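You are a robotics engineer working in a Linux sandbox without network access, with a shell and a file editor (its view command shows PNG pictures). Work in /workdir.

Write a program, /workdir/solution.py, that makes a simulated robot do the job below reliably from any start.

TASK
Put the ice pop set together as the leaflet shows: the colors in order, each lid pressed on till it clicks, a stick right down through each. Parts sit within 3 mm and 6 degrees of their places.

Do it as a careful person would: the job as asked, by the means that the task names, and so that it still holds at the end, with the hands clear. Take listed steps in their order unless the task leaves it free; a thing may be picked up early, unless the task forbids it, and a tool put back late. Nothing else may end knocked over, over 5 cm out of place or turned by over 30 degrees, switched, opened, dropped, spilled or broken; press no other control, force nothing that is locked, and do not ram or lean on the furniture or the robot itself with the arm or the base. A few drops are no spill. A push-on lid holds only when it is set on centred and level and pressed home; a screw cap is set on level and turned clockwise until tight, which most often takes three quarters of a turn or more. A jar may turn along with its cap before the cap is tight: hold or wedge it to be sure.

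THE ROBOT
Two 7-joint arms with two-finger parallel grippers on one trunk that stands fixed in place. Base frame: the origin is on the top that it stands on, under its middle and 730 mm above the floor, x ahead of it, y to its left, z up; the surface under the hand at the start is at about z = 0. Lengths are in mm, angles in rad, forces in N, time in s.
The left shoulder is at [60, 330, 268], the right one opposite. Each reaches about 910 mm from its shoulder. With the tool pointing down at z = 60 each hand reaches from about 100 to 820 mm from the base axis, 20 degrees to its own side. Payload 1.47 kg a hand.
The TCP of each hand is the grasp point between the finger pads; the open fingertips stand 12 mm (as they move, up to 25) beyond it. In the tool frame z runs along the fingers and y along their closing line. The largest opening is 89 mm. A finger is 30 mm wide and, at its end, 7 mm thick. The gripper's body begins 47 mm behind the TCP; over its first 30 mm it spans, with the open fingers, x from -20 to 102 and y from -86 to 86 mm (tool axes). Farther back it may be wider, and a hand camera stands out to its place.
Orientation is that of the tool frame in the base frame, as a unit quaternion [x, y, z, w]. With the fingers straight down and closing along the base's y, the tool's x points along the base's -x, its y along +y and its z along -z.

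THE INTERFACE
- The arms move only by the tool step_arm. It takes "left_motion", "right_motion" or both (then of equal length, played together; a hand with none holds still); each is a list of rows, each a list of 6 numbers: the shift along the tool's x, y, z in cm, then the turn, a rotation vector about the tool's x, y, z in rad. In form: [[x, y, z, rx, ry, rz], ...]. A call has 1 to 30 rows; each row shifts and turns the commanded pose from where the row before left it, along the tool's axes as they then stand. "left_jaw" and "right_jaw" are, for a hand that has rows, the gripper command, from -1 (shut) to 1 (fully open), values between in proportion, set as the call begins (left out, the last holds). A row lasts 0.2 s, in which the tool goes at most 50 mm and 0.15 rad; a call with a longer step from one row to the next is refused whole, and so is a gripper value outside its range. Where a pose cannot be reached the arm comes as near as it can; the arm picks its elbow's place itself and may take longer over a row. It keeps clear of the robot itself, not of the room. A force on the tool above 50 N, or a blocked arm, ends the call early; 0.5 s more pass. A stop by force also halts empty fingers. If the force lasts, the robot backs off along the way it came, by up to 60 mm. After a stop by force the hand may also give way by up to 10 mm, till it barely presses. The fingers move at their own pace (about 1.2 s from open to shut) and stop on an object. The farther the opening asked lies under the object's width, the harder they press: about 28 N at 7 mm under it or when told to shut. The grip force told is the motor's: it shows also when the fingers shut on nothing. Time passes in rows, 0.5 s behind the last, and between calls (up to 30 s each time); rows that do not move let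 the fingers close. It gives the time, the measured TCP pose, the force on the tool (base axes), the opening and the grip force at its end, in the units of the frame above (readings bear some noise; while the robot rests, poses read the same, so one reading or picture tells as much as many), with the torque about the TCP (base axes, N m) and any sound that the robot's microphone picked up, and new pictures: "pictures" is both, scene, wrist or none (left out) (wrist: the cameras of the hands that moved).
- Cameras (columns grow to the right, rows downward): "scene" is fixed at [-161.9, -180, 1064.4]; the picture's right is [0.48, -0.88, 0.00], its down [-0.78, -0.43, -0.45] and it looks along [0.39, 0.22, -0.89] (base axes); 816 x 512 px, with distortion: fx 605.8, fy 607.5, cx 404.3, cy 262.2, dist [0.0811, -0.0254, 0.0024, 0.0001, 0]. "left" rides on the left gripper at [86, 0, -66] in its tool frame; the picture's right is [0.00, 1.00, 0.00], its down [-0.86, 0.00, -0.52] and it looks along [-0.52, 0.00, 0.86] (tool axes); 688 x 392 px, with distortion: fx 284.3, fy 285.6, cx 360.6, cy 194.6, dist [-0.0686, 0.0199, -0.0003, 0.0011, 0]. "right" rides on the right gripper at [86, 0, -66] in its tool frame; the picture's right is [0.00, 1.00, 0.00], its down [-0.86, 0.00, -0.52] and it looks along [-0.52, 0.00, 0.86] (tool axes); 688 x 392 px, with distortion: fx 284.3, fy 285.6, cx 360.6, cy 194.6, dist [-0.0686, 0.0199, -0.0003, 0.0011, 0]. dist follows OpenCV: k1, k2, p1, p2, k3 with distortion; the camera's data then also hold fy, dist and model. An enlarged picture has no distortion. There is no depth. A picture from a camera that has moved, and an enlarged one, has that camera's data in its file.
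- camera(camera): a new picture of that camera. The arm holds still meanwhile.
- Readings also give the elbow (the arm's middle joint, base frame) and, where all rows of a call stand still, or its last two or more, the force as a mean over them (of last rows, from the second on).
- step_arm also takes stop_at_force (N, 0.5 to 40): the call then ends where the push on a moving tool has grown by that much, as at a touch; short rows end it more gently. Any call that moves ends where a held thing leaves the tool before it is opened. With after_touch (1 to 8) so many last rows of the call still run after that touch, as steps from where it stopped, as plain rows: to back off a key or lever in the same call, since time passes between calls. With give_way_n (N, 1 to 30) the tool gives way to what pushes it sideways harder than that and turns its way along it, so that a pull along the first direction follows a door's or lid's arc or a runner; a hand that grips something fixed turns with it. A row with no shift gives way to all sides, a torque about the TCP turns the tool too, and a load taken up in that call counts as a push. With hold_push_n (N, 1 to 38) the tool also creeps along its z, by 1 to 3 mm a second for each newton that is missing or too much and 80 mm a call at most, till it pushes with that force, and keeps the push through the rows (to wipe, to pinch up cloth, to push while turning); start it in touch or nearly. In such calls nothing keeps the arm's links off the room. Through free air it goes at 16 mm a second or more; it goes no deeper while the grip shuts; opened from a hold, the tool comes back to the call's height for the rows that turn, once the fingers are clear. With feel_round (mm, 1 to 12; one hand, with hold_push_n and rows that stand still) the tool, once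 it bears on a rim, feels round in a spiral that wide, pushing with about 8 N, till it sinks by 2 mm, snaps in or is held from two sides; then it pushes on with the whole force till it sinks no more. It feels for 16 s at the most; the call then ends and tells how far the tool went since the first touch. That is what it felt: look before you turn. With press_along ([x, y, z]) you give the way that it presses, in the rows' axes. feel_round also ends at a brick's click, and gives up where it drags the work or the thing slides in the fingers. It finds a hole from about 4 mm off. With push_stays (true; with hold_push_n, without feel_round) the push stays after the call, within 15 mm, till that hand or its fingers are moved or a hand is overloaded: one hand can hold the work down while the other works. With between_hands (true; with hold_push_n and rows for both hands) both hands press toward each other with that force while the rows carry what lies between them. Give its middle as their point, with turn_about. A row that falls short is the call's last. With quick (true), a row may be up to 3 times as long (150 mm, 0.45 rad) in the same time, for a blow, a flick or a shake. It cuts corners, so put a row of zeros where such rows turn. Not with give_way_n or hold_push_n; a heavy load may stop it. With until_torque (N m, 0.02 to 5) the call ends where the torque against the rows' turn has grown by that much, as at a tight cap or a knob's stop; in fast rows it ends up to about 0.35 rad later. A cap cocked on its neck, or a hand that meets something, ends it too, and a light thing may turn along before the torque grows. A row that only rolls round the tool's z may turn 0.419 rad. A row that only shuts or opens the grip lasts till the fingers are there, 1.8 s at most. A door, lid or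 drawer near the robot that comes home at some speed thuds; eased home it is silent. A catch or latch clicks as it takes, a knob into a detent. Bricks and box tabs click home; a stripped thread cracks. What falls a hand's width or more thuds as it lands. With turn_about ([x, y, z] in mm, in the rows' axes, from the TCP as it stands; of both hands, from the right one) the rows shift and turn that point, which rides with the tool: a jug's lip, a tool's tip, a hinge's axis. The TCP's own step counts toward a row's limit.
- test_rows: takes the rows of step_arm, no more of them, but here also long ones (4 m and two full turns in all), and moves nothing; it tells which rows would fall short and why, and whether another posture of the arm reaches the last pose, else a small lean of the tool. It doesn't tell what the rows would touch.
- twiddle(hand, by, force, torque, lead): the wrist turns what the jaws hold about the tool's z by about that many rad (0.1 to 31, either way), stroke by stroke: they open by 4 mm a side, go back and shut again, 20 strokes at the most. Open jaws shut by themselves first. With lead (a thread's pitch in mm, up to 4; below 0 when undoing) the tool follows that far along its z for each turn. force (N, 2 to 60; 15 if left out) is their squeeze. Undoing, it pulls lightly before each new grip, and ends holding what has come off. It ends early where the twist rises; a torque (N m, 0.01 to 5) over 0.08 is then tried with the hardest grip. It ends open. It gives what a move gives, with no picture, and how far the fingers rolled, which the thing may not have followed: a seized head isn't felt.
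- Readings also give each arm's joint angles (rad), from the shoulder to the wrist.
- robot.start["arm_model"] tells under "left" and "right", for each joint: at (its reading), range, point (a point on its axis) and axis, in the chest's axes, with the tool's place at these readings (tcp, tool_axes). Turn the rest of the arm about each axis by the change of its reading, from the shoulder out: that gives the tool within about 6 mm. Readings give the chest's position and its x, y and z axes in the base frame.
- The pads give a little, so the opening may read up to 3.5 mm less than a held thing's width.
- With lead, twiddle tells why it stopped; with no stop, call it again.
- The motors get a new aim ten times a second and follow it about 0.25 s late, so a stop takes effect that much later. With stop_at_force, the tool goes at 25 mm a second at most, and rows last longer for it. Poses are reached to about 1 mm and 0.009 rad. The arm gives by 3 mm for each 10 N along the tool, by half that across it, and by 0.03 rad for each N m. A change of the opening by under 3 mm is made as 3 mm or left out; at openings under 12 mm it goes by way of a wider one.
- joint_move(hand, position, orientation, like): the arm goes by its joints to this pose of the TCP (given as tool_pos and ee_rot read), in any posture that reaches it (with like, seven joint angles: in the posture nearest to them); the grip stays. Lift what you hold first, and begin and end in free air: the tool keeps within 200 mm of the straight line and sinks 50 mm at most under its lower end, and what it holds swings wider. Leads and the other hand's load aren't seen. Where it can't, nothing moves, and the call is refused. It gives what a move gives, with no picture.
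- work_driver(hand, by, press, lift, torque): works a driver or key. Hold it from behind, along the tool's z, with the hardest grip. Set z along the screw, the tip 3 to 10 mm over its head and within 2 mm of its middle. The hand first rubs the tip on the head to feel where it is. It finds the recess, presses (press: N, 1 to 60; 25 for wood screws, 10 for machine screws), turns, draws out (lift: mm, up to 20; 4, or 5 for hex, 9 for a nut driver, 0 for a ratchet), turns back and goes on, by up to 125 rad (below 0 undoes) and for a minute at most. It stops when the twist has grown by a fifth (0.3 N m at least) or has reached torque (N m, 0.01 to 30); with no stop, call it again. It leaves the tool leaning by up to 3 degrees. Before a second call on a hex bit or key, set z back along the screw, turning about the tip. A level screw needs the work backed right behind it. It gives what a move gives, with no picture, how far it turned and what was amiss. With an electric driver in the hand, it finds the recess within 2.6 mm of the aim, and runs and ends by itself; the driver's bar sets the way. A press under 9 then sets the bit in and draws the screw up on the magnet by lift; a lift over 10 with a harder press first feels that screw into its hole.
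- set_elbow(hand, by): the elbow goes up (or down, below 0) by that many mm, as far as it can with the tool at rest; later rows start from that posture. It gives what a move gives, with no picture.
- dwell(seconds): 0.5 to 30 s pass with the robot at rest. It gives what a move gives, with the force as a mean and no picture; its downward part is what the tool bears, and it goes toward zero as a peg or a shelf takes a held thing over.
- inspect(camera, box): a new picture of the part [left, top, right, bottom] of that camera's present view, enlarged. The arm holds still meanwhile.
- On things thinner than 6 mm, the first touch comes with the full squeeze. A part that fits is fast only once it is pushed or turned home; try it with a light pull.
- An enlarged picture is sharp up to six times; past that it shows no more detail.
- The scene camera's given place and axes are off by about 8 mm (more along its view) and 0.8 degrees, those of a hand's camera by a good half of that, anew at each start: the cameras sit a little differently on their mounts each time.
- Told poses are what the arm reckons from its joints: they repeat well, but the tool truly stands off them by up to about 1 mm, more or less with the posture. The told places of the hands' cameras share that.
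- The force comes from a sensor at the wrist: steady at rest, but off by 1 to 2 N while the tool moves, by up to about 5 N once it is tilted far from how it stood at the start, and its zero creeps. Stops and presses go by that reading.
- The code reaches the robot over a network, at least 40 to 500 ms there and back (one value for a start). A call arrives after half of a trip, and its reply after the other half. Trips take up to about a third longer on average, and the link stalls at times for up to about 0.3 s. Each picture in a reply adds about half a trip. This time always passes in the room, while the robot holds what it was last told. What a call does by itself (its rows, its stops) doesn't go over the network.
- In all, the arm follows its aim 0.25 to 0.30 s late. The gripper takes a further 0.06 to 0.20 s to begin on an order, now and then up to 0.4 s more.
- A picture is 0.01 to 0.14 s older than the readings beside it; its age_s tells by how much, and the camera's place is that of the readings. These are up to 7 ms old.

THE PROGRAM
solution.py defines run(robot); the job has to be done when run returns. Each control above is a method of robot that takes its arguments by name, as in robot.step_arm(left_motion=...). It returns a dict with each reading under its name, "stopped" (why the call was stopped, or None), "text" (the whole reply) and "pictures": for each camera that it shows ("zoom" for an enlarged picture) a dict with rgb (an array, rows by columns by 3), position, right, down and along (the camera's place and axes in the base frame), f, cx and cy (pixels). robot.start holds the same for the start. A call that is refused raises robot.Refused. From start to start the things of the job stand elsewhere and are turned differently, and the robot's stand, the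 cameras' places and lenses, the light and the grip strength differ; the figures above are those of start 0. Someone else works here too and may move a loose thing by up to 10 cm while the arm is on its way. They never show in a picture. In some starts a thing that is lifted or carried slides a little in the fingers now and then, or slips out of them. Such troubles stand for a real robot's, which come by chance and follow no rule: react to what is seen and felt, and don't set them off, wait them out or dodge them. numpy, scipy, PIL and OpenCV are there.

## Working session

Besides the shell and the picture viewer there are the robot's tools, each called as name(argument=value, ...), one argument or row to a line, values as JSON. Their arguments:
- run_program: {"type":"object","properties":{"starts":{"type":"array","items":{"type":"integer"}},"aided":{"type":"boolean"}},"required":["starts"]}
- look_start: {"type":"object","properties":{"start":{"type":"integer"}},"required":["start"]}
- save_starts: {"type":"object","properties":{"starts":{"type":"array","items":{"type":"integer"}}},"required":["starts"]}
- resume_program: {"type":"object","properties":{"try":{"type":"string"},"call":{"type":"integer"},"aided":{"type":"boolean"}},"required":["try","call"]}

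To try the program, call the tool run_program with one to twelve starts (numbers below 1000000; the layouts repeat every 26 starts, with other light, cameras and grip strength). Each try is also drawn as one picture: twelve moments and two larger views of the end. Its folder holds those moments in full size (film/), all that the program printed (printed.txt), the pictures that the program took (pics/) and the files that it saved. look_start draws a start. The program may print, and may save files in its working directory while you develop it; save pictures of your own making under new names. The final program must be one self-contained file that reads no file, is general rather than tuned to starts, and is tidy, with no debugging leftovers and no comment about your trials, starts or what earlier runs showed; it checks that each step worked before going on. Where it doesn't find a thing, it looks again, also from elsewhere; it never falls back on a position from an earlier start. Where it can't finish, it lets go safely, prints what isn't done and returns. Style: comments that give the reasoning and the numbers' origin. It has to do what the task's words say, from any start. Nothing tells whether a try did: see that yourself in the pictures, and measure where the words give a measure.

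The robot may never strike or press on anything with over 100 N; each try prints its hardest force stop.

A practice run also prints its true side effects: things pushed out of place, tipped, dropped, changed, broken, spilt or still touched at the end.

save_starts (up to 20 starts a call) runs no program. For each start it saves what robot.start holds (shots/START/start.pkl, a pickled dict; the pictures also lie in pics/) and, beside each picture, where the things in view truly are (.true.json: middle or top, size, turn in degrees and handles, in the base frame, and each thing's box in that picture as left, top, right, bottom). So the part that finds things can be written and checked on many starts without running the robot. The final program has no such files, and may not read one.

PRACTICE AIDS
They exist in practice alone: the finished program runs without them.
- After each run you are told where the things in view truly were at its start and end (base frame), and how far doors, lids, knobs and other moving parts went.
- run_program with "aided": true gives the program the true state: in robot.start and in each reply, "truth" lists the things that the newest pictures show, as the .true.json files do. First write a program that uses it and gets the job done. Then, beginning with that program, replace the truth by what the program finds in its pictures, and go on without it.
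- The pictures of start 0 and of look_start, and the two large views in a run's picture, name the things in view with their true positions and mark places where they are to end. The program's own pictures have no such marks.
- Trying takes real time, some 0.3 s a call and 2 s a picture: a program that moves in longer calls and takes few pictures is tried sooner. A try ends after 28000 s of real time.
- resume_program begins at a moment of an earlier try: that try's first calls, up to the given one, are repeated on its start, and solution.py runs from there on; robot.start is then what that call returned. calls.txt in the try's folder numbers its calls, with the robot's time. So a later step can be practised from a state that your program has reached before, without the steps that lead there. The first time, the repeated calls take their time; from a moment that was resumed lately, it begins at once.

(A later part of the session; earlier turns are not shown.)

```bash
cd /workdir && cat src/c_fitting.py src/d_finding.py
```

```text
# ---------------------------------------------------------------------------------------------
# Measuring: a part's edges are fitted to those in the pictures
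# ---------------------------------------------------------------------------------------------

def sample(image, pixels, outside=0.0):
    """The image at an array of pixels (rows x columns x 2), interpolated."""
    return cv2.remap(image, pixels.astype(np.float32), None, cv2.INTER_LINEAR,
                     borderMode=cv2.BORDER_CONSTANT, borderValue=[outside] * 4)


class Edges:
    """Points on the edges that a view should show of a thing: where they lie on the thing, the
    way inward in the picture and the paint that lies that way."""

    def __init__(self, view, thing, others):
        shape, pose = thing.shape, thing.pose
        eye_level = carry(inverse(pose), view.eye)[2]
        loops = [(paint, loop, False) for paint, loop in shape.marks if loop[0, 2] < eye_level]
        for piece in shape.pieces if shape.silhouette else ():
            pixels = view.project(carry(pose, piece.corners)).astype(np.float32)
            order = cv2.convexHull(pixels, clockwise=True, returnPoints=False)[:, 0]
            loops.append((thing.paint if shape.silhouette == "own" else "any", piece.corners[order], True))
        covered = view.draw(shape, pose)
        for other in others.things if thing.paint in COLOURS else ():
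            if other.paint == thing.paint:      # a lid has no outline against its mold
                covered |= view.silhouette(other)
        itself = Solids([thing])
        self.scale = view.scale_at(thing.middle)
        spacing = max(1.0, 3.0 / self.scale)
        points, normals, paints = [], [], []
        for paint, loop, is_silhouette in loops:
            loop = np.vstack([loop, loop[:1]])
            run = np.r_[0, np.cumsum(np.linalg.norm(np.diff(loop, axis=0), axis=1))]
            stops = np.arange(spacing / 2, run[-1], max(spacing, run[-1] / 300))
            here, ahead = (np.column_stack([np.interp(stops + by, run, c) for c in loop.T])
                           for by in (0, 0.02))
            pixels = view.project(carry(pose, here))
            way = view.project(carry(pose, ahead)) - pixels
            inward = unit(way)[:, ::-1] * (1, -1)
            keep = view.inside(pixels, 6) & (sample(view.clear.astype(np.uint8), pixels[None])[0] > 0)
            keep &= np.linalg.norm(way, axis=1) > 0.004 * self.scale      # not end on
            if is_silhouette:
                keep &= sample(covered, (pixels - 2.5 * inward)[None])[0] == 0
            elif paint == "any":
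                keep &= ~itself.hide(carry(pose, here), view.eye, margin=-0.3)
            points.append(here[keep])
            normals.append(inward[keep])
            paints += [paint] * int(keep.sum())
        points, normals = np.vstack(points), np.vstack(normals)
        keep = ~others.hide(carry(pose, points), view.eye)
        if shape.blind:
            keep &= ~shape.blind(points)
        self.view, self.points, self.normals = view, points[keep], normals[keep]
        self.paints = np.array(paints, dtype=str)[keep]

    def steps(self, pixels, blur, coarse=False):
        """By how much the paint rises inward, at rows of trial pixels for the points."""
        rise = np.zeros(pixels.shape[:2], np.float32)
        for paint in set(self.paints):
            mine = self.paints == paint
            slopes = sample(self.view.slopes(paint, blur, coarse), pixels[:, mine])
            half = slopes.shape[2] // 2
            across = (slopes[..., :half] * self.normals[mine, :1]
                      + slopes[..., half:] * self.normals[mine, 1:])
            rise[:, mine] = across[..., 0] if half == 1 else np.linalg.norm(across, axis=2)
        return rise

    def match(self, pose, reach):
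        """Looks up to reach pixels to both sides for the true edge; near ones count for more."""
        pixels = self.view.project(carry(pose, self.points))
        offsets = np.arange(-reach - 1, reach + 1.01, 0.5)
        rise = self.steps(pixels + offsets[:, None, None] * self.normals, 0.8)
        before, here, after = rise[:-2], rise[1:-1], rise[2:]
        merit = here * ((here >= before) & (here > after)) / (1 + (offsets[1:-1, None] / reach * 2) ** 2)
        pick = merit.argmax(0), np.arange(len(pixels))
        bend = np.minimum(before[pick] - 2 * here[pick] + after[pick], -1e-6)
        found = offsets[1:-1][pick[0]] + 0.25 * (before[pick] - after[pick]) / bend
        self.found = pixels + np.clip(found, -reach - 1, reach + 1)[:, None] * self.normals
        self.weight = smoothstep(here[pick], 0.02, 0.08) * (merit[pick] > 0)

    def misses(self, pose, inset=0.0):
        offsets = self.view.project(carry(pose, self.points)) - self.found
        return (offsets * self.normals).sum(1) + inset * self.scale


class Doubt:
    """How far a thing may be from its pose: standard deviations along and round the axes of a
    frame. By default that is the thing's own frame."""

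    def __init__(self, thing, spread, about=None):
        self.spread = np.maximum(np.array(spread, float), 1e-3)
        self.about = thing.pose if about is None else about
        self.within = inverse(self.about) @ thing.pose

    def pose(self, step):
        return self.about @ screw(step) @ self.within


def painted(view, thing, others):
    """The share of the thing's outline that has its paint 2 mm farther in."""
    edges = Edges(view, thing, others)
    pixels = view.project(carry(thing.pose, edges.points)) + 2 * edges.scale * edges.normals
    return sample(view.likeness(thing.paint), pixels[None]).mean() if len(pixels) else 0.0


def importance(slopes):
    """Shares for edge points, from how far each unknown moves each of them across its edge. Half goes
    by leverage: the few points on a stick's tip tell its swing, which all the others do not."""
    leverage = (slopes * np.linalg.solve(slopes.T @ slopes + 0.1 * len(slopes) * np.eye(slopes.shape[1]),
                                         slopes.T).T).sum(1) + 1e-9
    return (1 / len(slopes) + leverage / leverage.sum()) / 2


def snap(edges, doubt):
    """The step within the doubt that lays most edge points on edges: a random search that
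    narrows round its best, on ever sharper pictures. It needs no close first guess."""
    random = np.random.default_rng(0)
    best = np.zeros(6)
    for narrowing in (1.6, 0.45, 0.15):
        def pixels_at(step):
            return edges.view.project(carry(doubt.pose(step), edges.points))
        pixels = pixels_at(best)
        flow = np.array([pixels_at(best + 0.1 * change) - pixels for change in np.diag(doubt.spread)]) * 10
        trials = random.normal(0, narrowing, (900, 6)) * (np.arange(900) > 0)[:, None]
        blur = np.clip(0.2 * narrowing * np.sqrt((flow ** 2).sum((0, 2)).mean()), 1.0, 8.0)
        rise = edges.steps(pixels + np.tensordot(trials, flow, 1), round(blur), coarse=True)
        doubtful = ((best / doubt.spread + trials) ** 2).sum(1)
        merit = np.sqrt(np.maximum(rise, 0)) @ importance((flow * edges.normals).sum(2).T)
        best = best + trials[(merit - 0.002 * doubtful).argmax()] * doubt.spread
    return best


def fit(views, thing, others, spread, about=None, mount=None):
    """Gives the thing's pose and the share of its edge that lies on an edge of the pictures.
    With mount, the camera's mount is fitted as well and comes as a third result."""
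    doubt = Doubt(thing, spread, about)
    # The unknowns: the pose; how far bevels and blur set the edges in, which would otherwise pass
    # for distance; and the mount.
    scale = np.r_[doubt.spread, 0.3, [3.0] * 3, [0.6] * 3][:7 if mount is None else 13]
    state = np.zeros(len(scale))
    groups = []
    for view in views:
        edges = Edges(view, thing, others)
        if len(edges.points) >= 15:
            loose = doubt if mount is None else Doubt(thing, (5, 5, 3, 0.5, 0.5, 1.5))
            step = snap(edges, loose)
            edges = Edges(view, thing.at(loose.pose(step)), others)
            if len(edges.points) >= 15:
                edges.match(loose.pose(step), 4)
                groups.append(edges)
                state[:6] = step if mount is None else 0

    def misses(state):
        if mount is not None:
            for view in views:
                view.remount(mount @ screw(state[7:]))
        pose = doubt.pose(state[:6])
        return np.concatenate([edges.misses(pose, state[6]) for edges in groups])

    def slopes(state):
        moved = np.column_stack([misses(state + 0.01 * change) for change in np.diag(scale)])
        return (moved - misses(state)[:, None]) * 100

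    for tolerances in ((6, 3, 1.5), (1.5, 1, 0.8), (0.8, 0.8, 0.8)):
        if groups:
            # Neighbouring points err together, by the pixel and by the model's faults alike.
            weight = np.concatenate([edges.weight / (2.5 + (0.5 * edges.scale) ** 2) for edges in groups])
            for tolerance in tolerances:
                slope, now = slopes(state), misses(state)
                trust = weight / (1 + (now / tolerance) ** 2)
                state = state - scale * np.linalg.solve(slope.T * trust @ slope + np.eye(len(scale)),
                                                        slope.T * trust @ now + state / scale)
            misses(state)
        pose = doubt.pose(state[:6])
        groups = [edges for edges in (Edges(edges.view, thing.at(pose), others) for edges in groups)
                  if len(edges.points)]
        for edges in groups:
            edges.match(pose, 3)
    found = [edges.weight * (abs(edges.misses(pose, state[6])) < 0.8 + 0.2 * edges.scale) for edges in groups]
    share = np.concatenate(found) @ importance(slopes(state)[:, :6]) if found else 0.0
    return (pose, share) + (() if mount is None else (mount @ screw(state[7:]),))


# ---------------------------------------------------------------------------------------------
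# Finding: patches of a part's paint suggest places, and its silhouette in all views decides
# ---------------------------------------------------------------------------------------------

class Search:
    """Looks for one thing in some views. What the known things cover tells nothing either way,
    unless its paint shows there: it may stand in front of them, or lie on them."""

    def __init__(self, views, thing, known, overhang):
        self.thing, self.overhang = thing, overhang
        # The robot and the leaflet may pass for any paint, and blurred warm colours for wood.
        alike = (None, "paper", thing.paint, *(COLOURS[:3] if thing.paint == "wood" else ()))
        self.views = []
        for view in views:
            free, paint = view.clear.copy(), view.likeness(thing.paint)
            if thing.paint == "wood" and paint.any():       # so is the table's rim, 15 mm wide
                pixels = np.argwhere(paint > 0)
                free[tuple(pixels.T)] &= overhang(view.onto(pixels[:, ::-1], 0), 22) == 0
            for other in known + view.robot:
                if view.window(other):
                    # A stick may lean by 12 mm in its hole, and must not be taken for another.
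                    play = 12 * view.scale_at(other.middle) * (thing.shape is other.shape is STICK)
                    covered = cv2.dilate(view.draw(Shape(other.shape.pieces), other.pose), np.ones((3, 3)),
                                         iterations=int(view.focal[0] / 400 + play) + 2) > 0
                    if thing.shape in FALLEN and other.paint not in alike:
                        covered &= paint < 0.5
                    if thing.paint == "white" and other.shape is TRAY:
                        covered |= cv2.dilate(view.draw(STRIP_AND_LABELS, other.pose), np.ones((5, 5))) > 0
                    free &= ~covered
            self.views.append((view, free, paint * free))

    def overlap(self, pose, views=None):
        """The share that silhouette and paint have in common; less where little of it shows, or
        where it would stand out over the table's edge."""
        shape, common, joint = self.thing.shape, 0.0, 0.0
        for view, free, paint in self.views if views is None else views:
            window = view.window(self.thing.at(pose), grow=0.6 if shape is BOARD else 0.2)
            if window:
                part = np.s_[window[1]:window[3], window[0]:window[2]]
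                drawn = view.draw(shape, pose, window) * free[part]
                lit = shape.lit if lean_of(pose) < 45 else None
                due = drawn
                if lit:     # its shaded faces count for little
                    due = drawn * np.maximum(view.draw(lit, pose, window), 0.05 + 0.15 * paint[part])
                pixels = view.project(carry(pose, (lit if lit and shape is STAND else shape).corners))
                whole = cv2.contourArea(cv2.convexHull(pixels.astype(np.float32))) + 1
                common += (due * paint[part]).sum() / whole
                joint += (due + (1 - drawn) * paint[part]).sum() / whole
        overhang = self.overhang(carry(pose, shape.corners[::1 + len(shape.corners) // 20])).max()
        return common / (joint + 0.3) / (1 + (overhang / 100) ** 2)

    def support(self, pose):
        """Like the overlap, but half of it counts without the view that helps most, since a lit
        patch can fool any one view."""
        without = min(self.overlap(pose, self.views[:k] + self.views[k + 1:]) for k in range(len(self.views)))
        return (self.overlap(pose) + without) / 2

    def patches(self):
        """Each view's patches of the paint that are of about the right size, by their middle pixels."""
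        shape = self.thing.shape
        for entry in self.views:
            view, _, paint = entry
            patches = cv2.morphologyEx((paint > 0.5).astype(np.uint8), cv2.MORPH_CLOSE, np.ones((5, 5)))
            _, _, stats, centres = cv2.connectedComponentsWithStats(patches)
            for area, centre in zip(stats[1:, cv2.CC_STAT_AREA], centres[1:]):
                size = area / (shape.radius * view.scale_at(view.onto(centre, 20)[0])) ** 2
                if (0.015 if shape is STICK else 0.08) < size < 6:
                    yield entry, centre

    def guess(self, entry, at, lean):
        """The pose with its middle there and that lean that best explains this one view."""
        shape = self.thing.shape
        turns = np.arange(0, 360 if lean % 180 else shape.period or 1, 6 if shape is STICK else 15)
        return max((frame(at, turn, lean) @ frame(-shape.middle) for turn in turns),
                   key=lambda pose: self.overlap(pose, [entry]))

    def on_the_table(self, lean):
        """(overlap, pose) of the likeliest place where it rests on the table with that lean."""
        height = carry(self.thing.shape.lying(lean), self.thing.shape.middle)[2]
        places = [(entry, entry[0].onto(centre, height)[0]) for entry, centre in self.patches()]
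        guesses = [self.guess(entry, at, lean) for entry, at in places if not self.overhang(at)]
        if self.thing.shape is not BOARD:
            return self.best(guesses, 4)
        # A picture shows only a part of the leaflet, which hardly tells where it faces.
        middles = [frame(carry(guess, BOARD.middle)) for guess in guesses]
        return self.best([middle @ frame(yaw=turn) @ inverse(middle) @ guess
                          for middle, guess in zip(middles, guesses) for turn in range(0, 360, 45)], 12)

    def anywhere(self):
        """The same, but it may lean on other things or lie on them. The other views tell how far
        along its ray a patch is."""
        blurred = [(view, cv2.GaussianBlur(paint, (0, 0), view.focal[0] / 75))
                   for view, _, paint in self.views]
        # Its middle may be as high as when it stands on a lid of the rack.
        heights = np.arange(3, 118 + self.thing.shape.middle[2], 5)
        places = []
        for entry, centre in self.patches():
            ray = entry[0].onto([centre] * len(heights), heights)
            support = sum(sample(paint, view.project(ray)[None])[0] for view, paint in blurred)
            at = np.average(ray, 0, np.exp(8 * support))
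            if not self.overhang(at):
                places.append((support.max(), entry, at))
        places.sort(key=lambda place: -place[0])
        leans = range(0, 91, 15) if self.thing.shape in (STICK, PLATE) else range(0, 181, 20)
        return self.best([self.thing.former] + [self.guess(entry, at, lean) for _, entry, at in places[:6]
                                                for lean in leans], 7, propped=True)

    def best(self, guesses, count, propped=False):
        """Polishes so many of the best guesses that are unlike each other."""
        found = []
        scored = [(self.overlap(pose), pose) for pose in guesses]
        for score, pose in sorted(scored, key=lambda pair: -pair[0]):
            if len(found) < count and score > 0.1 and all(
                    distance(pose, other) > 20 or angle_between(pose, other) > 30 for _, other in found):
                found.append(self.polish(pose, propped))
        return max((pair for pair in found if not self.overhang(pair[1][:3, 3])), key=lambda pair: pair[0],
                   default=(0, None))

    def polish(self, pose, propped):
        """Slides and turns it on the table, and if propped also along and round its own axes, in
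        ever smaller steps."""
        shape = self.thing.shape
        score = self.overlap(pose)
        sliding = [0, 1, 5] if shape.period or lean_of(pose) > 10 else [0, 1]
        step = max(shape.radius / 3, 12.0)
        while step > 1 - 0.5 * propped:
            steps = np.diag([step] * 3 + [np.degrees(step / shape.radius)] * 3)
            own = pose @ frame(shape.middle)
            level = frame(own[:3, 3], yaw_of(pose))
            moves = [(level, steps[k]) for k in sliding] + [(own, change) for change in steps] * propped
            trials = [about @ screw(sign * change) @ inverse(about) @ pose
                      for about, change in moves for sign in (-1, 1)]
            trials = [shifted(trial, max(-shape.bottom(trial), 0) * UP) for trial in trials]
            better, moved = max(((self.overlap(trial), trial) for trial in trials), key=lambda pair: pair[0])
            if better > score + 1e-3:
                score, pose = better, moved
            else:
                step /= 2
        return score, pose
```

```bash
cd /workdir && cat src/e_arms.py src/f_robot.py
```

```text
# ---------------------------------------------------------------------------------------------
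# The arms: kinematics, clearance and ways through the room
# ---------------------------------------------------------------------------------------------

JOINT_MARGIN = 0.06     # rad kept from each joint's ends, so that small corrections still fit
ROOM_MARGIN = 14.0      # what the arm's links keep from everything, over what the fingers keep
TRAVEL_MARGIN = 28.0    # on long moves, which the robot does not follow exactly

# The stand between the arms: the camera mast's bracket, its foot and its leaning pole.
MAST = [Thing("robot", Shape([box((-130, 74), (-29, 29), (55, 97)), lathe((50, 0), (50, 60))]),
              pose=np.eye(4)),
        capsule((5, 0, 95), (-270, 0, 950), 28)]
# An arm's foot, column and shoulder, and the plugs at its back.
COLUMN = Shape([lathe((64, 0), (64, 14)), lathe((50, 14), (50, 200)), lathe((85, 200), (85, 325)),
                box((-100, -40), (-32, 32), (10, 60))])
# The robot keeps a hand out of this much of its own column, as test_rows tells, and about 30 mm
# from the other arm.
GUARD = Shape([lathe((70, 0), (70, 112), centre=(14, 0)), lathe((66, 112), (66, 330), centre=(6, 0)),
               COLUMN.pieces[-1]])
ARM_MARGIN = 30.0
KEEP_OUT = Shape(GUARD.pieces + [lathe((85 + ARM_MARGIN, 185), (85 + ARM_MARGIN, 345))])


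def hand_balls(gap):
    """(x, y, z, radius) of balls that fill the hand, in the tool frame. All but the fingers
    are made larger than they are by part of the room's margin."""
    tip, half = fingertip_reach(gap), gap / 2
    balls = []
    for side in (-1, 1):
        balls += [(x, side * (half + 3.5), tip - back, 3.5)
                  for x in (-11.5, -4, 4, 11.5) for back in (3.5, 11, 19, 28)]
        balls += [(x, side * (half + 6), tip - back, 7) for x in (-6, 6) for back in (22, 34)]
        balls += [(0, side * (half + 6), tip - 48, 16), (0, side * (half + 16), tip - 64, 20),
                  (0, side * max(half + 16, 45), -66, 26), (0, side * 34, -88, 36)]
    balls += [(0, 0, -70, 26), (-18, 0, -108, 44), (0, 0, -150, 50), (0, 0, -195, 52),
              (86, 0, -67, 24), (72, 0, -98, 22), (50, 0, -128, 24)]
    return np.array(balls, float)


def load_balls(shape, grip):
    """Balls that fill a held part, in the tool frame."""
    balls = []
    for piece in shape.pieces:
        half = piece.size[:3] + piece.size[3] * np.array([1, 1, 0])
        radius = max(half.min(), 8.0) if piece.size[3] == 0 else piece.size[3]
        spans = np.maximum(half - radius, 0)
        axes = [np.linspace(-span, span, 1 + int(np.ceil(2 * span / max(1.5 * radius, 15))))
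                for span in spans]
        balls += [(*carry(grip, piece.middle + offset), radius) for offset in itertools.product(*axes)]
    return np.array(balls)


class Kinematics:
    """One arm's joints, for many postures at once."""

    # Balls that fill the arm, as the scene camera shows it: each lies that share of the way between
    # two points of the skeleton, that far out along the elbow's axis, and has that radius.
    BALLS = ((0, 1, 0.4, 0, 80), (0, 1, 0.7, 0, 55), (2, 3, 0, 0, 50), (2, 3, 0, 70, 50), (2, 3, 0.5, 80, 42),
             (2, 3, 1, 70, 48), (2, 3, 1, 0, 55), (3, 4, 0.33, 0, 60), (3, 4, 0.67, 0, 65), (4, 5, 0, 0, 62),
             (4, 5, 1, 0, 55))

    def __init__(self, start, hand):
        model = start["arm_model"][hand]
        chest = frame(start["chest position"])
        chest[:3, :3] = np.array(start["chest axes"]).T
        self.zero = np.array(model["at"])
        self.low, self.high = np.array(model["range"]).T + [[JOINT_MARGIN], [-JOINT_MARGIN]]
        self.points = carry(chest, model["point"])
        self.axes = unit(np.array(model["axis"]) @ chest[:3, :3].T)
        tool = frame(model["tcp"])
        tool[:3, :3] = Rotation.from_matrix(np.array(model["tool_axes"]).T).as_matrix()
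        self.tool = chest @ tool
        self.shoulder = self.points[0]
        foot = frame(self.shoulder - 268 * UP)
        self.column, self.guard, self.keep_out = (Thing("robot", shape, pose=foot)
                                                  for shape in (COLUMN, GUARD, KEEP_OUT))

    def forward(self, joints):
        """The tool's poses, and the joints' points and axes, for rows of joint angles."""
        joints = np.atleast_2d(joints)
        turn, shift = np.tile(np.eye(3), (len(joints), 1, 1)), np.zeros((len(joints), 3))
        points, axes = [], []
        for point, axis, angle in zip(self.points, self.axes, (joints - self.zero).T):
            points.append(turn @ point + shift)
            axes.append(turn @ axis)
            cross = np.cross(np.eye(3), axis)
            turn = turn @ (np.eye(3) + np.sin(angle)[:, None, None] * cross
                           + (1 - np.cos(angle))[:, None, None] * (cross @ cross))
            shift = points[-1] - turn @ point
        poses = np.tile(np.eye(4), (len(joints), 1, 1))
        poses[:, :3, :3], poses[:, :3, 3] = turn, shift
        return poses @ self.tool, np.stack(points, 1), np.stack(axes, 1)

    def solve(self, targets):
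        """Joint angles for tool poses, elbow up and in the arm's own upright plane, and whether
        each is reached within the joints' ranges."""
        targets = np.array(targets).reshape(-1, 4, 4)
        wrists = targets[:, :3, 3] - 247 * targets[:, :3, 2] - self.shoulder
        joints = np.tile([0, 0.1, 0, 1.8, 0, 1.2, 0], (len(targets), 1))
        joints[:, 0] = np.arctan2(wrists[:, 1], wrists[:, 0]) * np.sign(self.axes[0, 2])
        poses, _, axes = self.forward(joints)
        roll = poses[:, :3, :3].transpose(0, 2, 1) @ targets[:, :3, :3]
        joints[:, 6] = (np.arctan2(roll[:, 1, 0] - roll[:, 0, 1], roll[:, 0, 0] + roll[:, 1, 1])
                        * np.sign((axes[:, 6] * poses[:, :3, 2]).sum(1)))
        free = [0, 1, 3, 4, 5, 6]
        busy = np.arange(len(targets))
        for _ in range(25):
            poses, points, axes = self.forward(joints[busy])
            error = np.c_[(targets[busy, :3, 3] - poses[:, :3, 3]) / 300,
                          np.cross(poses[:, :3, :3], targets[busy, :3, :3], axis=1).sum(2) / 2]
            slope = np.concatenate([np.cross(axes, poses[:, None, :3, 3] - points) / 300, axes], 2)[:, free]
            step = np.linalg.solve(slope @ slope.transpose(0, 2, 1) + 1e-3 * np.eye(6),
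                                   slope @ error[..., None])[..., 0]
            joints[np.ix_(busy, free)] += step / np.maximum(abs(step).max(1, keepdims=True) / 0.4, 1)
            busy = busy[abs(error).max(1) > 5e-4]
            if not len(busy):
                break
        joints[:, [0, 6]] = wrapped(joints[:, [0, 6]], 2 * np.pi)
        reached = ((joints > self.low) & (joints < self.high)).all(1)
        reached &= joints[:, 3] > 0.55      # the elbow is not stretched out
        reached[busy] = False
        return joints, reached

    def skeleton(self, joints):
        """Tool poses, the line from the shoulder over the elbow to the flange, and the direction
        in which the elbow's housing stands out."""
        poses, points, axes = self.forward(joints)
        away = unit(((points[:, 4] - points[:, 3]) * axes[:, 4]).sum(1, keepdims=True) * axes[:, 4])
        line = np.stack([points[:, 1], points[:, 2], points[:, 3], points[:, 4] - 250 * away,
                         points[:, 4], poses[:, :3, 3] - 235 * poses[:, :3, 2]], 1)
        return poses, line, -np.sign(self.axes[0, 2]) * axes[:, 3]

    def links(self, joints, keep_out=False):
        """The arm as things, or the space that the other arm has to leave to it. The last three
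        are its wrist and hand."""
        (pose,), (line,), (out,) = self.skeleton(joints)
        body, camera, tcp = carry(pose, [(0, 0, -60), (86, 0, -67), (0, 0, 0)])
        links = [(line[0], line[1], 80), (line[2] + 35 * out, line[3] + 35 * out, 85), (line[3], line[4], 65),
                 (line[4], line[5], 62), (line[5], body, 75), (camera, tcp, 35)]
        return ([self.keep_out if keep_out else self.column]
                + [capsule(start, end, radius + keep_out * ARM_MARGIN / 2) for start, end, radius in links])


class Room:
    """What one arm has to keep clear of, with the hand open by gap and these balls as its load.
    The hand also keeps above the level floor."""

    def __init__(self, kinematics, things, walls, gap, load=(), floor=0.0):
        self.kinematics, self.walls, self.floor = kinematics, walls, floor
        self.solids = Solids(things)
        self.column, self.guard = Solids([kinematics.column]), Solids([kinematics.guard])
        self.balls = np.vstack([hand_balls(gap), np.reshape(load, (-1, 4))])
        self.loaded = np.arange(len(self.balls)) >= len(hand_balls(gap))

    def clearance(self, joints, grasping=False):
        """The least distance in each posture. Grasping fingers may come close to what is below them."""
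        kin = self.kinematics
        poses, line, out = kin.skeleton(joints)
        hand = self.balls[:, :3] @ poses[:, :3, :3].transpose(0, 2, 1) + poses[:, None, :3, 3]
        arm = np.stack([line[:, a] + share * (line[:, b] - line[:, a]) + aside * out
                        for a, b, share, aside, _ in kin.BALLS], 1)
        centres = np.concatenate([arm, hand], 1)
        radii = np.r_[[ball[4] + ROOM_MARGIN for ball in kin.BALLS], self.balls[:, 3]]
        gaps, tips = np.empty(centres.shape[:2]), grasping & (radii < 10)
        raised = centres + 3 * tips[:, None] * UP
        for group in (radii > 30, radii <= 30):
            gaps[:, group] = self.solids.distance(raised[:, group], radii[group].max() + 40)
        gaps -= radii
        for normal, place in self.walls:
            gaps = np.minimum(gaps, place - ROOM_MARGIN - centres @ normal - radii)
        height = centres[..., 2] - radii
        height[:, len(kin.BALLS):] -= self.floor
        gaps = np.minimum(gaps, np.where(tips & (height > 0.5), np.inf, height))
        upper = line[:, 1:2] - line[:, :1]
        share = np.clip(((hand - line[:, :1]) * upper).sum(2) / (upper ** 2).sum(2), 0, 1)
        column = np.where(self.loaded, self.column.distance(hand, 100), self.guard.distance(hand, 100))
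        own = np.minimum(np.linalg.norm(hand - line[:, :1] - share[..., None] * upper, axis=2) - 60, column)
        return np.minimum(np.minimum(gaps.min(1), (own - self.balls[:, 3]).min(1)), 40.0)

    def way(self, start, goal, margin, attempt):
        """Postures to pass on the way from start to goal, each reached from the last by turning
        the joints evenly; None if there is no such way. It is the shortest way through a net
        of postures above and around the two, whose links are tested as they are needed."""
        kin = self.kinematics
        ends = self.clearance([start, goal])
        targets = []
        for pose in kin.forward([start, goal])[0]:
            outward = unit((pose[:3, 3] - kin.shoulder) * (1, 1, 0))
            targets += [shifted(pose, rise * UP + out * outward)
                        for rise in (0, 60, 130, 220) for out in (0, -70, 70) if rise or out]
        near, reached = kin.solve(targets)
        nodes = [start, goal, *near[reached]]
        # Between them the fingers point down, 220 to 400 mm out from the shoulder and 300 to 540 up.
        # Later attempts add postures drawn by lot, which also lead round the two ends.
        swings = np.linspace(start[0] + start[2], goal[0], 5)
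        folds = ((-0.65, 2.3), (-0.25, 2.1), (-0.4, 1.85), (-0.55, 1.6))
        net = [(swing, *fold, roll) for swing, fold, roll in
               itertools.product(swings, folds, np.linspace(start[6], goal[6], 3))]
        lot = np.random.default_rng(attempt)
        net += list(lot.uniform((swings.min() - 0.6, -0.8, 1.4, min(start[6], goal[6]) - 0.5),
                                (swings.max() + 0.6, 0.1, 2.9, max(start[6], goal[6]) + 0.5),
                                (150 * bool(attempt), 4)))
        nodes += [np.clip((swing, lift, 0, bend, 0, np.pi - lift - bend, roll), kin.low, kin.high)
                  for swing, lift, bend, roll in net]
        nodes = np.array(nodes)
        # Counting long links dearer than their length keeps the tests on those likely to be free.
        lengths = np.linalg.norm((nodes[:, None] - nodes) * (1, 1, 0.7, 0.8, 0.4, 0.4, 0.25), axis=2)
        lengths = lengths ** (1.7 if attempt else 1) + 0.25
        if attempt > 1:
            lengths[0, 1] = np.inf
        tight = 2 + np.flatnonzero(self.clearance(nodes[2:]) < min(margin, ends.min()))
        lengths[tight] = lengths[:, tight] = np.inf
        tested = set()
        for _ in range(700 if attempt else 150):
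            costs, before = dijkstra(np.where(np.isfinite(lengths), lengths, 0), indices=0,
                                     return_predecessors=True)
            if not np.isfinite(costs[1]):
                return None
            chain = [1]
            while chain[0]:
                chain.insert(0, before[chain[0]])
            for a, b in zip(chain, chain[1:]):
                if (a, b) not in tested:
                    share = np.linspace(0, 1, 6 + int(abs(nodes[b] - nodes[a]).max() / 0.06))
                    postures = nodes[a] + share[:, None] * (nodes[b] - nodes[a])
                    # Near its two ends the way may be as tight as they are.
                    places = kin.forward(np.vstack([start, goal, postures]))[0][:, :3, 3]
                    away = np.linalg.norm(places[2:, None] - places[:2], axis=2)
                    need = np.minimum((ends - 3 + 0.1 * away).min(1), margin)
                    if (self.clearance(postures) < need).any():
                        lengths[a, b] = np.inf
                        break
                    tested.add((a, b))
            else:
                return list(nodes[chain[1:]])
        return None


# ---------------------------------------------------------------------------------------------
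# The robot in its room: moving and taking pictures
# ---------------------------------------------------------------------------------------------

WIDEST = 88.8           # the opening at a jaw command of 1
LOOKING_GAP = 10.0      # nearly shut fingers hide the least of the picture


class Arm:
    """One arm, as the latest readings tell it."""

    def __init__(self, hand, start, readings):
        self.hand, self.readings = hand, readings
        self.kinematics = Kinematics(start, hand)
        self.mount = np.eye(4)      # the camera's true pose in its told one
        self.view = None            # its latest wide picture
        self.load = None
        self.parked = False

    @property
    def pose(self):
        pose = frame(self.readings[self.hand + "_tool_pos"])
        pose[:3, :3] = Rotation.from_quat(self.readings[self.hand + "_ee_rot"]).as_matrix()
        return pose

    @property
    def joints(self):
        return np.array(self.readings[self.hand + "_joint angles"], float)

    @property
    def gap(self):
        return self.readings[self.hand + "_finger_gap"]

    @property
    def force(self):
        return np.array(self.readings[self.hand + "_contact_force"], float)


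def rows_through(poses, stride, swing=0.1):
    """step_arm's rows along straight lines through the poses, at most stride mm and swing rad a row."""
    rows = []
    for here, there in zip(poses, poses[1:]):
        change = inverse(here) @ there
        turn = Rotation.from_matrix(change[:3, :3]).as_rotvec()
        count = int(np.ceil(max(distance(here, there) / stride, np.linalg.norm(turn) / swing, 1e-6)))
        for k in range(count):
            shift = Rotation.from_rotvec(turn * k / count).inv().apply(change[:3, 3]) / count
            rows.append([*(shift / 10).tolist(), *(turn / count).tolist()])
    return rows


class Workplace:
    """The robot, and what it knows of the things around it."""

    def __init__(self, robot):
        self.robot = robot
        self.readings = dict(robot.start)
        self.arms = [Arm(hand, robot.start, self.readings) for hand in HANDS]
        self.fixed = MAST + [arm.kinematics.column for arm in self.arms]
        self.things = []
        self.sides = []             # of the table
        self.floor = 0.0            # the hands keep above this level
        self.at_rest = True
        self.clicked = False        # whether a click has been heard since this was last cleared

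    def call(self, control, **arguments):
        try:
            self.readings.update(getattr(self.robot, control)(**arguments))
        except self.robot.Refused as refusal:
            raise Refusal(f"{control} was refused: {refusal}") from refusal
        self.at_rest = control == "dwell"
        self.clicked |= any(sound in self.readings["text"] for sound in ("snap", "click"))
        for arm in self.arms:
            part = arm.load
            if part:
                part.pose = arm.pose @ part.grip
                if arm.gap < 1.5 or "left the tool" in (self.readings["stopped"] or ""):
                    arm.load = None
                    raise Dropped(part, "slipped out of the hand")

    @property
    def walls(self):
        """A wall rises from the table's far edge, and the robot may stand at an angle to it. So
        each edge that faces within 70 degrees of straight ahead is taken for a wall."""
        return [(normal, place) for normal, place, _ in self.sides if normal[0] > 0.34]

    def other(self, arm):
        return self.arms[arm is self.arms[0]]

    def known(self, *but):
        return [thing for thing in self.things if thing.pose is not None and thing not in but]

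    def links(self, arm):
        """What this arm's camera may see of the robot."""
        other = self.other(arm)
        return MAST + arm.kinematics.links(arm.joints)[:-3] + other.kinematics.links(other.joints)

    def room(self, arm, gap, but=(), load=(), floor=None):
        """The room for a plan; the other arm will make way, all but its column."""
        fixed = MAST + [self.other(arm).kinematics.keep_out]
        return Room(arm.kinematics, self.known(arm.load, *but) + fixed, self.walls, gap, load,
                    self.floor if floor is None else floor)

    def reach(self, arm, poses):
        """Joint angles for the poses, and which are reached. A hand swings about 450 mm wide of
        its shoulder, so it cannot get past a wall that is closer than that."""
        kin = arm.kinematics
        joints, reached = kin.solve(poses)
        for normal, place in self.walls:
            if place - kin.shoulder @ normal < 450:
                facing = np.arctan2(normal[1], normal[0]) * np.sign(kin.axes[0, 2])
                reached &= (joints[:, 0] > facing) == (arm.joints[0] + arm.joints[2] > facing)
        return joints, reached

    # Moving ------------------------------------------------------------------------------------

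    def glide(self, arm, *poses, stride=35.0, gap=None, pause=0, **options):
        """Short straight moves. They count from the measured pose, so they also take up what the
        arm lags behind its aim."""
        rows = rows_through([arm.pose, *poses], stride) + [[0.0] * 6] * pause
        if gap is not None:
            options[arm.hand + "_jaw"] = float(np.clip(2 * gap / WIDEST - 1, -1, 1))
        arm.parked = False
        for first in range(0, len(rows), 30):
            self.call("step_arm", **{arm.hand + "_motion": rows[first:first + 30]}, **options)
            if self.readings["stopped"]:
                break
        self.at_rest = pause > 1
        return not self.readings["stopped"]

    def can_glide(self, arm, *poses):
        rows = rows_through([arm.pose, *poses], np.inf, np.inf)
        reply = self.robot.test_rows(**{arm.hand + "_motion": rows[:30]})
        note("test_rows", reply["text"][:150])
        return len(rows) <= 30 and "short: row" not in reply["text"]

    def set_jaws(self, arm, gap):
        parked = arm.parked
        self.glide(arm, gap=gap, pause=1)
        arm.parked = parked

    def travel(self, arm, pose):
        """A long move, by the joints, round everything that is known."""
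        kin, other = arm.kinematics, self.other(arm)
        (goal,), (reached,) = kin.solve(pose)
        load = load_balls(arm.load.shape, arm.load.grip) if arm.load else ()
        obstacles = self.known(arm.load) + MAST + other.kinematics.links(other.joints, True)
        room = Room(kin, obstacles, self.walls, arm.gap, load, self.floor)
        arm.parked = False
        for share, attempt in ((1, 0), (1, 1), (0.5, 0), (0.5, 2), (0.5, 3)) * reached.item():
            way = room.way(arm.joints, goal, share * TRAVEL_MARGIN, attempt)
            if not way:
                continue
            # joint_move keeps near the straight line, so wide swings go in pieces.
            stops = [like for a, b in zip([arm.joints] + way, way)
                     for like in np.linspace(a, b, 2 + int(abs(b - a)[:6].max() / 1.1))[1:]]
            if all(self.turn_joints(arm, *stop) for stop in zip([*kin.forward(stops)[0][:-1], pose], stops)):
                return
        raise Blocked(f"the {arm.hand} arm finds no way to {np.round(pose[:3, 3])}")

    def turn_joints(self, arm, pose, like):
        """Tells whether it got there. Close to the robot itself joint_move refuses; rows may
        still take the same way."""
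        try:
            self.call("joint_move", hand=arm.hand, position=pose[:3, 3].tolist(), like=like.tolist(),
                      orientation=Rotation.from_matrix(pose[:3, :3]).as_quat().tolist())
        except Refusal:
            postures = np.linspace(arm.joints, like, 3 + int(abs(like - arm.joints).max() / 0.15))
            poses = [*arm.kinematics.forward(postures[1:-1])[0], pose]
            if not self.can_glide(arm, *poses):
                return False
            self.glide(arm, *poses, stride=25.0, pause=2)
        if self.readings["stopped"]:
            raise Blocked(f"the {arm.hand} arm was stopped: {self.readings['stopped']}")
        return distance(arm.pose, pose) < 10 and abs(arm.joints - like).max() < 0.7

    def park(self, arm, postures=None):
        """Swings the arm away from the work, and clear of these postures of the other arm."""
        kin, other = arm.kinematics, self.other(arm)
        postures = [other.joints] if postures is None else postures

        def spare(things):
            return Room(other.kinematics, things, [], WIDEST / 2).clearance(postures, True).min()

        if arm.parked and spare(kin.links(arm.joints, True)) > spare([kin.keep_out]) - 5:
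            return
        side = np.sign(kin.shoulder[1])
        poses, joints = self.stations(arm, [
            tool_down(carry(frame(kin.shoulder * (1, 1, 0), bearing), (radius, 0, z)), bearing + 180)
            for bearing in side * np.arange(-140, 161, 20)
            for radius, z in ((220, 540), (300, 400), (370, 400), (440, 400), (320, 560))])
        if len(poses):
            places = poses[:, :3, 3]
            # Far from the work and the other arm, but not stretched out over the table's edge.
            costs = (-np.minimum(np.linalg.norm(places[:, :2] - (300, -150 * side), axis=1), 750) / 30
                     + np.linalg.norm(places[:, :2] - kin.shoulder[:2], axis=1) / 50
                     + abs(joints - arm.joints)[:, :4].sum(1)
                     - [spare(kin.links(each, True)) for each in joints])
            for k in costs.argsort()[:3]:
                try:
                    self.travel(arm, poses[k])
                except Blocked:
                    continue
                arm.parked = True
                return
        raise Blocked(f"there is no place to park the {arm.hand} arm")

    def go(self, arm, pose, postures=None):
        """Travels there once the other arm has made way for that, or for these postures."""
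        self.park(self.other(arm), arm.kinematics.solve(pose)[0] if postures is None else postures)
        self.travel(arm, pose)

    # Looking -----------------------------------------------------------------------------------

    def settle(self):
        """A picture is older than its camera's told place, so the arm has to be still."""
        if not self.at_rest:
            self.call("dwell", seconds=0.5)

    def look(self, arm):
        self.settle()
        picture = self.robot.camera(camera=arm.hand)["pictures"][arm.hand]
        arm.view = View(picture, arm.mount, arm.gap, robot=self.links(arm), arm=arm)
        return arm.view

    def zoom(self, arm, points, margin):
        """An enlarged picture of these points and margin mm around them; None if out of view."""
        self.settle()
        wide = arm.view.from_tool(arm.pose)
        wide.remount(arm.mount)
        pixels = wide.project(points)
        border = margin * wide.scale_at(points.mean(0)) + 5
        size = np.array([wide.width, wide.height])
        low, high = np.clip([pixels.min(0) - border, pixels.max(0) + border], 0, size - 1)
        if (high - low < 12).any():
            return None
        # The enlarged picture has the wide one's shape; more than six times shows nothing new.
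        half = size * np.clip(((high - low) / size).max(), 1 / 6, 1) / 2
        middle = np.clip((low + high) / 2, half, size - half)
        window = [int(v) for v in (*np.ceil(middle - half), *np.floor(middle + half))]
        picture = self.robot.inspect(camera=arm.hand, box=window)["pictures"]["zoom"]
        return View(picture, arm.mount, arm.gap, arm.view.gray, self.links(arm), arm)

    def stations(self, arm, poses):
        """Those of the poses that the empty hand can go to with room to spare, and their joints."""
        joints, reached = self.reach(arm, poses)
        if reached.any():
            reached[reached] = self.room(arm, arm.gap).clearance(joints[reached]) > TRAVEL_MARGIN
        return np.array(poses)[reached], joints[reached]
```

```bash
cd /workdir && cat src/g_survey.py
```

```text
# ---------------------------------------------------------------------------------------------
# Finding the set
# ---------------------------------------------------------------------------------------------

HEADROOM = 330.0        # a hand this high clears the leaflet, the tallest thing on the table
RACK_TOP = 160.0        # of the sticks in the finished set
FOUND = 0.32            # support: a thing in plain view has 0.5 or more, a lit patch about 0.2


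class Survey(Workplace):
    """Knows the parts of the set and finds them on the table."""

    def __init__(self, robot):
        super().__init__(robot)
        self.board = Thing("leaflet", BOARD, "paper")
        self.tray = Thing("tray", TRAY, "teal")
        self.block = Thing("stick block", BLOCK, "brown")
        self.plate = Thing("rack plate", PLATE, "white")
        self.stands = [Thing("stand", STAND, "white") for _ in range(2)]
        self.molds = [Thing(colour + " mold", MOLD, colour) for colour in COLOURS]
        self.lids = [Thing(colour + " lid", LID, colour) for colour in COLOURS]
        self.sticks = [Thing("stick", STICK, "wood") for _ in COLOURS]
        for k, stick in enumerate(self.sticks):
            stick.base, stick.offset = self.block, frame((STICK_PITCH * (k - 2), 0, BLOCK_HOLE_FLOOR))
        # Large things come first: once found, they no longer confuse the search for the others.
        self.things = [self.board, self.tray, self.block, *self.sticks, self.plate, *self.molds,
                       *self.lids, *self.stands]
        self.cells = grid(range(-240, 900, 60), range(-780, 781, 60), [20])     # where things may be

    def find_everything(self):
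        views = []
        for arm in self.arms:
            picture = self.robot.start["pictures"][arm.hand]
            arm.view = View(picture, arm.mount, arm.gap, robot=self.links(arm), arm=arm)
            views.append(arm.view)
        for arm in self.arms:
            self.glide(arm, shifted(arm.pose, max(HEADROOM + 30 - arm.pose[2, 3], 0) * UP), gap=LOOKING_GAP,
                       pause=5)
            views.append(self.look(arm))
        self.sides = find_table(views)
        self.floor = HEADROOM - 50      # until the leaflet is found, it might be anywhere
        interest = np.ones(len(self.cells))
        for arm in self.arms:
            views += self.look_further(interest, [arm], 4)
            self.sides = find_table(views) or self.sides
        views = views[2:]
        self.identify(views, self.things)
        self.search(views, interest, [self.board, self.tray, self.plate])
        self.floor = STICK_LENGTH + 10
        for arm in self.arms[::-1]:
            self.calibrate(arm)
        # The same pictures show more once the cameras' true places are known.
        for view in views:
            view.remount(view.arm.mount)
        for thing in self.things:
            thing.pose = None
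        self.search(views, interest, self.things)
        self.floor = 0.0

    def look_further(self, interest, arms, count=1):
        """Takes those pictures from above that show the most of the table's cells of interest,
        and lowers the interest in what they show."""
        shoulders = np.array([arm.kinematics.shoulder for arm in self.arms])
        wanted = np.linalg.norm(self.cells[:, None, :2] - shoulders[:, :2], axis=2).min(1) < 780
        wanted &= self.overhang(self.cells) == 0
        fixed = Solids(self.fixed + [self.board] * (self.board.pose is not None))
        options, shows = [], []
        for arm in arms:
            foot = arm.kinematics.shoulder * (1, 1, 0)
            bearings = np.sign(foot[1]) * np.arange(-120, 91, 15)
            poses = [tool_down(carry(frame(foot, bearing), (radius, 0, HEADROOM + 45)), bearing + turn, 31)
                     for bearing in bearings for radius in (260, 400, 540) for turn in (90, 180, 270)]
            for pose, joints in zip(*self.stations(arm, poses)):
                if pose[1, 3] * np.sign(foot[1]) > -120:      # the far side is the other arm's
                    view = arm.view.from_tool(pose)
                    shown = unit(self.cells - view.eye)[:, 2] ** 4 * wanted
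                    shown[shown < 0.1] = 0
                    shown[shown > 0] *= view.sees(self.cells[shown > 0], fixed, 50)
                    options.append((arm, pose, joints))
                    shows.append(shown)
        chosen = []
        while options and len(chosen) < count:
            chosen.append((np.array(shows) @ interest).argmax())
            interest *= 1 - 0.8 * shows[chosen[-1]]
            shows[chosen[-1]] = 0 * interest
        views = []
        for arm, pose, _ in sorted((options[k] for k in chosen),
                                   key=lambda option: abs(option[2][0] - 2.5)):
            try:
                self.go(arm, pose)
            except Blocked:
                continue
            if arm.gap > LOOKING_GAP + 5:
                self.set_jaws(arm, LOOKING_GAP)
            views.append(self.look(arm))
        return views

    def search(self, views, interest, things):
        """Looks for those of the things that have no pose, in more pictures if need be."""
        for attempt in range(7):
            for place in self.identify(views, things):
                interest += 0.3 * self.around(place)
            missing = [thing.name for thing in things if thing.pose is None]
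            if not missing:
                return
            if attempt < 6:
                views += self.look_further(interest, [arm for arm in self.arms if not arm.load], 2)
        raise Trouble("not found: " + ", ".join(missing))

    def find_again(self, thing):
        """Looks for a thing that has been moved or dropped, first near where it was. One that
        stood in the tray or the block may have gone along with that."""
        interest = 0.02 + self.around(thing.middle)
        floor, self.floor = self.floor, RACK_TOP + 10
        try:
            views = self.look_further(interest, [arm for arm in self.arms if not arm.load], 3)
            for sought in filter(None, (thing.base, thing)):
                if sought is not thing and self.confirm(views, sought):
                    continue
                group = [sought] + [rider for rider in self.things if rider.base is sought]
                before = [member.pose for member in group]
                for member, pose in zip(group, before):
                    member.pose, member.former, member.offset = None, pose, inverse(before[0]) @ pose
                try:
                    self.search(views, interest, [sought])
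                    if sought.shape in FALLEN:
                        self.look_closely(sought)
                finally:
                    # What stands where it stood, in the tray or the block, keeps its finer measure.
                    moved = sought.pose is not None and (
                        (sought is thing and not thing.base) or distance(sought.pose, before[0]) > 6
                        or lean_of(sought.pose) > 10)
                    for member, pose in zip(group, before) if not moved else ():
                        member.pose = pose
                if moved:
                    sought.base, sought.seated = None, False
                    return
        finally:
            self.floor = floor

    def confirm(self, views, thing):
        """Whether the views show the thing where it is thought to be."""
        pose, share = fit(views, thing, Solids(self.known(thing)), (3, 3, 0, 0, 0, 1))
        note("confirm", thing.name, share, pose)
        return share > 0.35 and distance(pose, thing.pose) < 6

    def look_closely(self, part):
        """Enlarged pictures from several sides tell better how a fallen part lies."""
        for arm in sorted(self.arms, key=lambda arm: np.linalg.norm(arm.kinematics.shoulder - part.middle)):
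            if not arm.load and (views := self.circle(arm, part)):
                part.former, part.pose = part.pose, None
                self.identify(views, [part])
                part.pose = part.former if part.pose is None else part.pose
                return

    def in_tray(self, part):
        """Whether the part has fallen into the tray or against it."""
        return lean_of(part.pose) > 10 and Solids([self.tray]).distance(part.middle) < 30

    def around(self, place):
        """A weight for each cell, which falls off beyond the 100 mm that things get moved by."""
        return np.exp(-(np.linalg.norm((self.cells - place)[:, :2], axis=1) / 130) ** 2)

    def overhang(self, points, margin=0.0):
        """How far the points are beyond the table's edges, less that margin; 0 over the table."""
        beyond = np.maximum(np.linalg.norm(points[..., :2], axis=-1) - 1000, 0)
        for normal, place, seen in self.sides:
            beyond = np.maximum(beyond, points @ normal - place + (margin if seen else -300))
        return beyond

    def identify(self, views, things):
        """Gives those of the things a pose that the views show well enough. Returns the places
        where they show one faintly."""
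        doubtful = []
        for thing in things:
            if thing.pose is not None:
                continue
            astray = thing.former is not None and thing.shape in FALLEN
            leans = [BOARD_LEAN if thing is self.board else 0] * (thing.shape is not STICK)
            leans += FALLEN[thing.shape] if astray else []
            search = Search(views, thing, self.known(thing), self.overhang)
            guesses = [(*search.on_the_table(lean), True) for lean in leans]
            if astray:
                # With more freedom any pose fits a little better, so a propped one must fit clearly better.
                score, pose = search.anywhere()
                guesses.append((score - 0.07, pose, False))
            lead, pose, _ = max(guesses, key=lambda guess: guess[0], default=(0, None, True))
            score = 0 if pose is None else search.support(pose)
            if score > FOUND:
                # Between silhouettes that fit alike, the edges decide.
                fits = [(overlap, *self.refine(views, thing, pose, resting))
                        for overlap, pose, resting in guesses if pose is not None and overlap > lead - 0.12]
                note("fits", *[x for f in fits for x in f])
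                _, thing.pose, share = max(fits, key=lambda each: each[0] + 0.25 * each[2])
                note("identify", thing.name, round(score, 2), round(float(share), 2), thing.pose)
            elif score > FOUND / 2:
                note("not identified", thing.name, round(score, 2), pose)
                doubtful.append(thing.at(pose).middle)
            if thing in (self.tray, self.block) and thing.pose is not None:
                if thing.former is not None and thing.pose[:3, 0] @ thing.former[:3, 0] < 0:
                    thing.pose = thing.pose @ frame(yaw=180)
                for rider in self.things:
                    if rider.base is thing:
                        rider.pose = thing.pose @ rider.offset
        return doubtful

    def refine(self, views, thing, pose, resting):
        """(pose, share) from the thing's edges, for a pose from its silhouette."""
        astray = thing.former is not None and thing.shape in FALLEN
        found, others = thing.at(pose), Solids(self.known(thing))
        about = frame(found.middle, yaw_of(pose))
        turn = 3 * (bool(thing.shape.period) or astray)
        pose, share = fit(views, found, others, (4, 4, 0, 0, 0, turn), about)
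        balls = load_balls(thing.shape, pose)
        alone = (Solids(others.things + self.fixed).distance(balls[:, :3]) > balls[:, 3] + 8).all()
        if astray and not (alone and resting):
            # A silhouette hardly shows whether one side rests on the tray's rim; the edges do.
            levers = carry(inverse(about) @ found.pose, thing.shape.corners)
            turns = [min(np.degrees(5 / np.linalg.norm(np.delete(levers, k, 1), axis=1).max()), 10)
                     for k in range(3)]
            free = fit(views, found, others, (3, 3, 4, *turns), about)
            if free[1] > share + 0.12 * resting:
                pose, share = free
        lowest = thing.shape.bottom(pose)
        if astray and (alone or lowest < 0):
            pose = shifted(pose, -lowest * UP)
        return restated(thing.shape, pose), share

    def circle(self, arm, thing):
        """Enlarged pictures of a thing, with what stands in it, from up to four unlike sides;
        none if the hand cannot get to three."""
        if arm.gap > LOOKING_GAP + 5:
            self.set_jaws(arm, LOOKING_GAP)
        group = [thing] + [rider for rider in self.things if rider.base is thing]
        corners = np.vstack([carry(member.pose, member.shape.corners) for member in group])
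        poses = []
        for yaw, tilt, reach in itertools.product(range(0, 360, 20), (0, 25), (200, 260, 340)):
            camera = tool_down((0, 0, 0), yaw, tilt) @ TOOL_TO_CAMERA
            # The fingers are below the picture's middle, so the part goes above it.
            poses.append(tool_down(corners.mean(0) - carry(camera, (0, -0.2 * reach, reach)), yaw, tilt))
        poses, joints = self.stations(arm, poses)
        others = Solids(self.known(*group) + self.fixed)
        points = carry(thing.pose, grid(*(np.linspace(low, high, 3 + int((high - low) / 35))[1:-1]
                                          for low, high in zip(thing.shape.low, thing.shape.high))))
        view = arm.view.with_gap(arm.gap)
        merit = np.array([view.from_tool(pose).sees(points, others, 8).mean() for pose in poses])
        merit = (merit > 0.6) * (merit - poses[:, 2, 3] / 1000)
        turns = Rotation.from_matrix(poses[:, :3, :3]) if len(poses) else []
        chosen, unlike = [], np.ones(len(poses))
        while len(chosen) < 4 and (merit * unlike > 0.1).any():
            chosen.append((merit * unlike).argmax())
            unlike = np.minimum(unlike, (turns * turns[int(chosen[-1])].inv()).magnitude() / np.pi)
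        views = []
        for k in sorted(chosen, key=lambda k: joints[k, 6]) if len(chosen) > 2 else ():
            try:
                self.go(arm, poses[k])
            except Blocked:
                continue
            views += filter(None, [self.zoom(arm, corners, 15)])
        return views if len(views) > 2 else []

    def calibrate(self, arm):
        """Finds where the camera truly sits, from pictures of one part from unlike sides. The
        plate's long crisp edges serve best; the tray does where the plate is hard to get at."""
        for thing in (self.plate, self.tray, self.plate, self.tray):
            if views := self.circle(arm, thing):
                pose, share, mount = fit(views, thing, Solids(self.known(thing) + self.fixed),
                                         (10, 10, 0.7, 0.1, 0.1, 2), mount=arm.mount)
                note("calibrate", arm.hand, thing.name, len(views), round(float(share), 2), pose, mount)
                if share > 0.6:
                    arm.mount, thing.pose = mount, pose
                    return
        raise Trouble(f"the {arm.hand} camera could not be calibrated")
```

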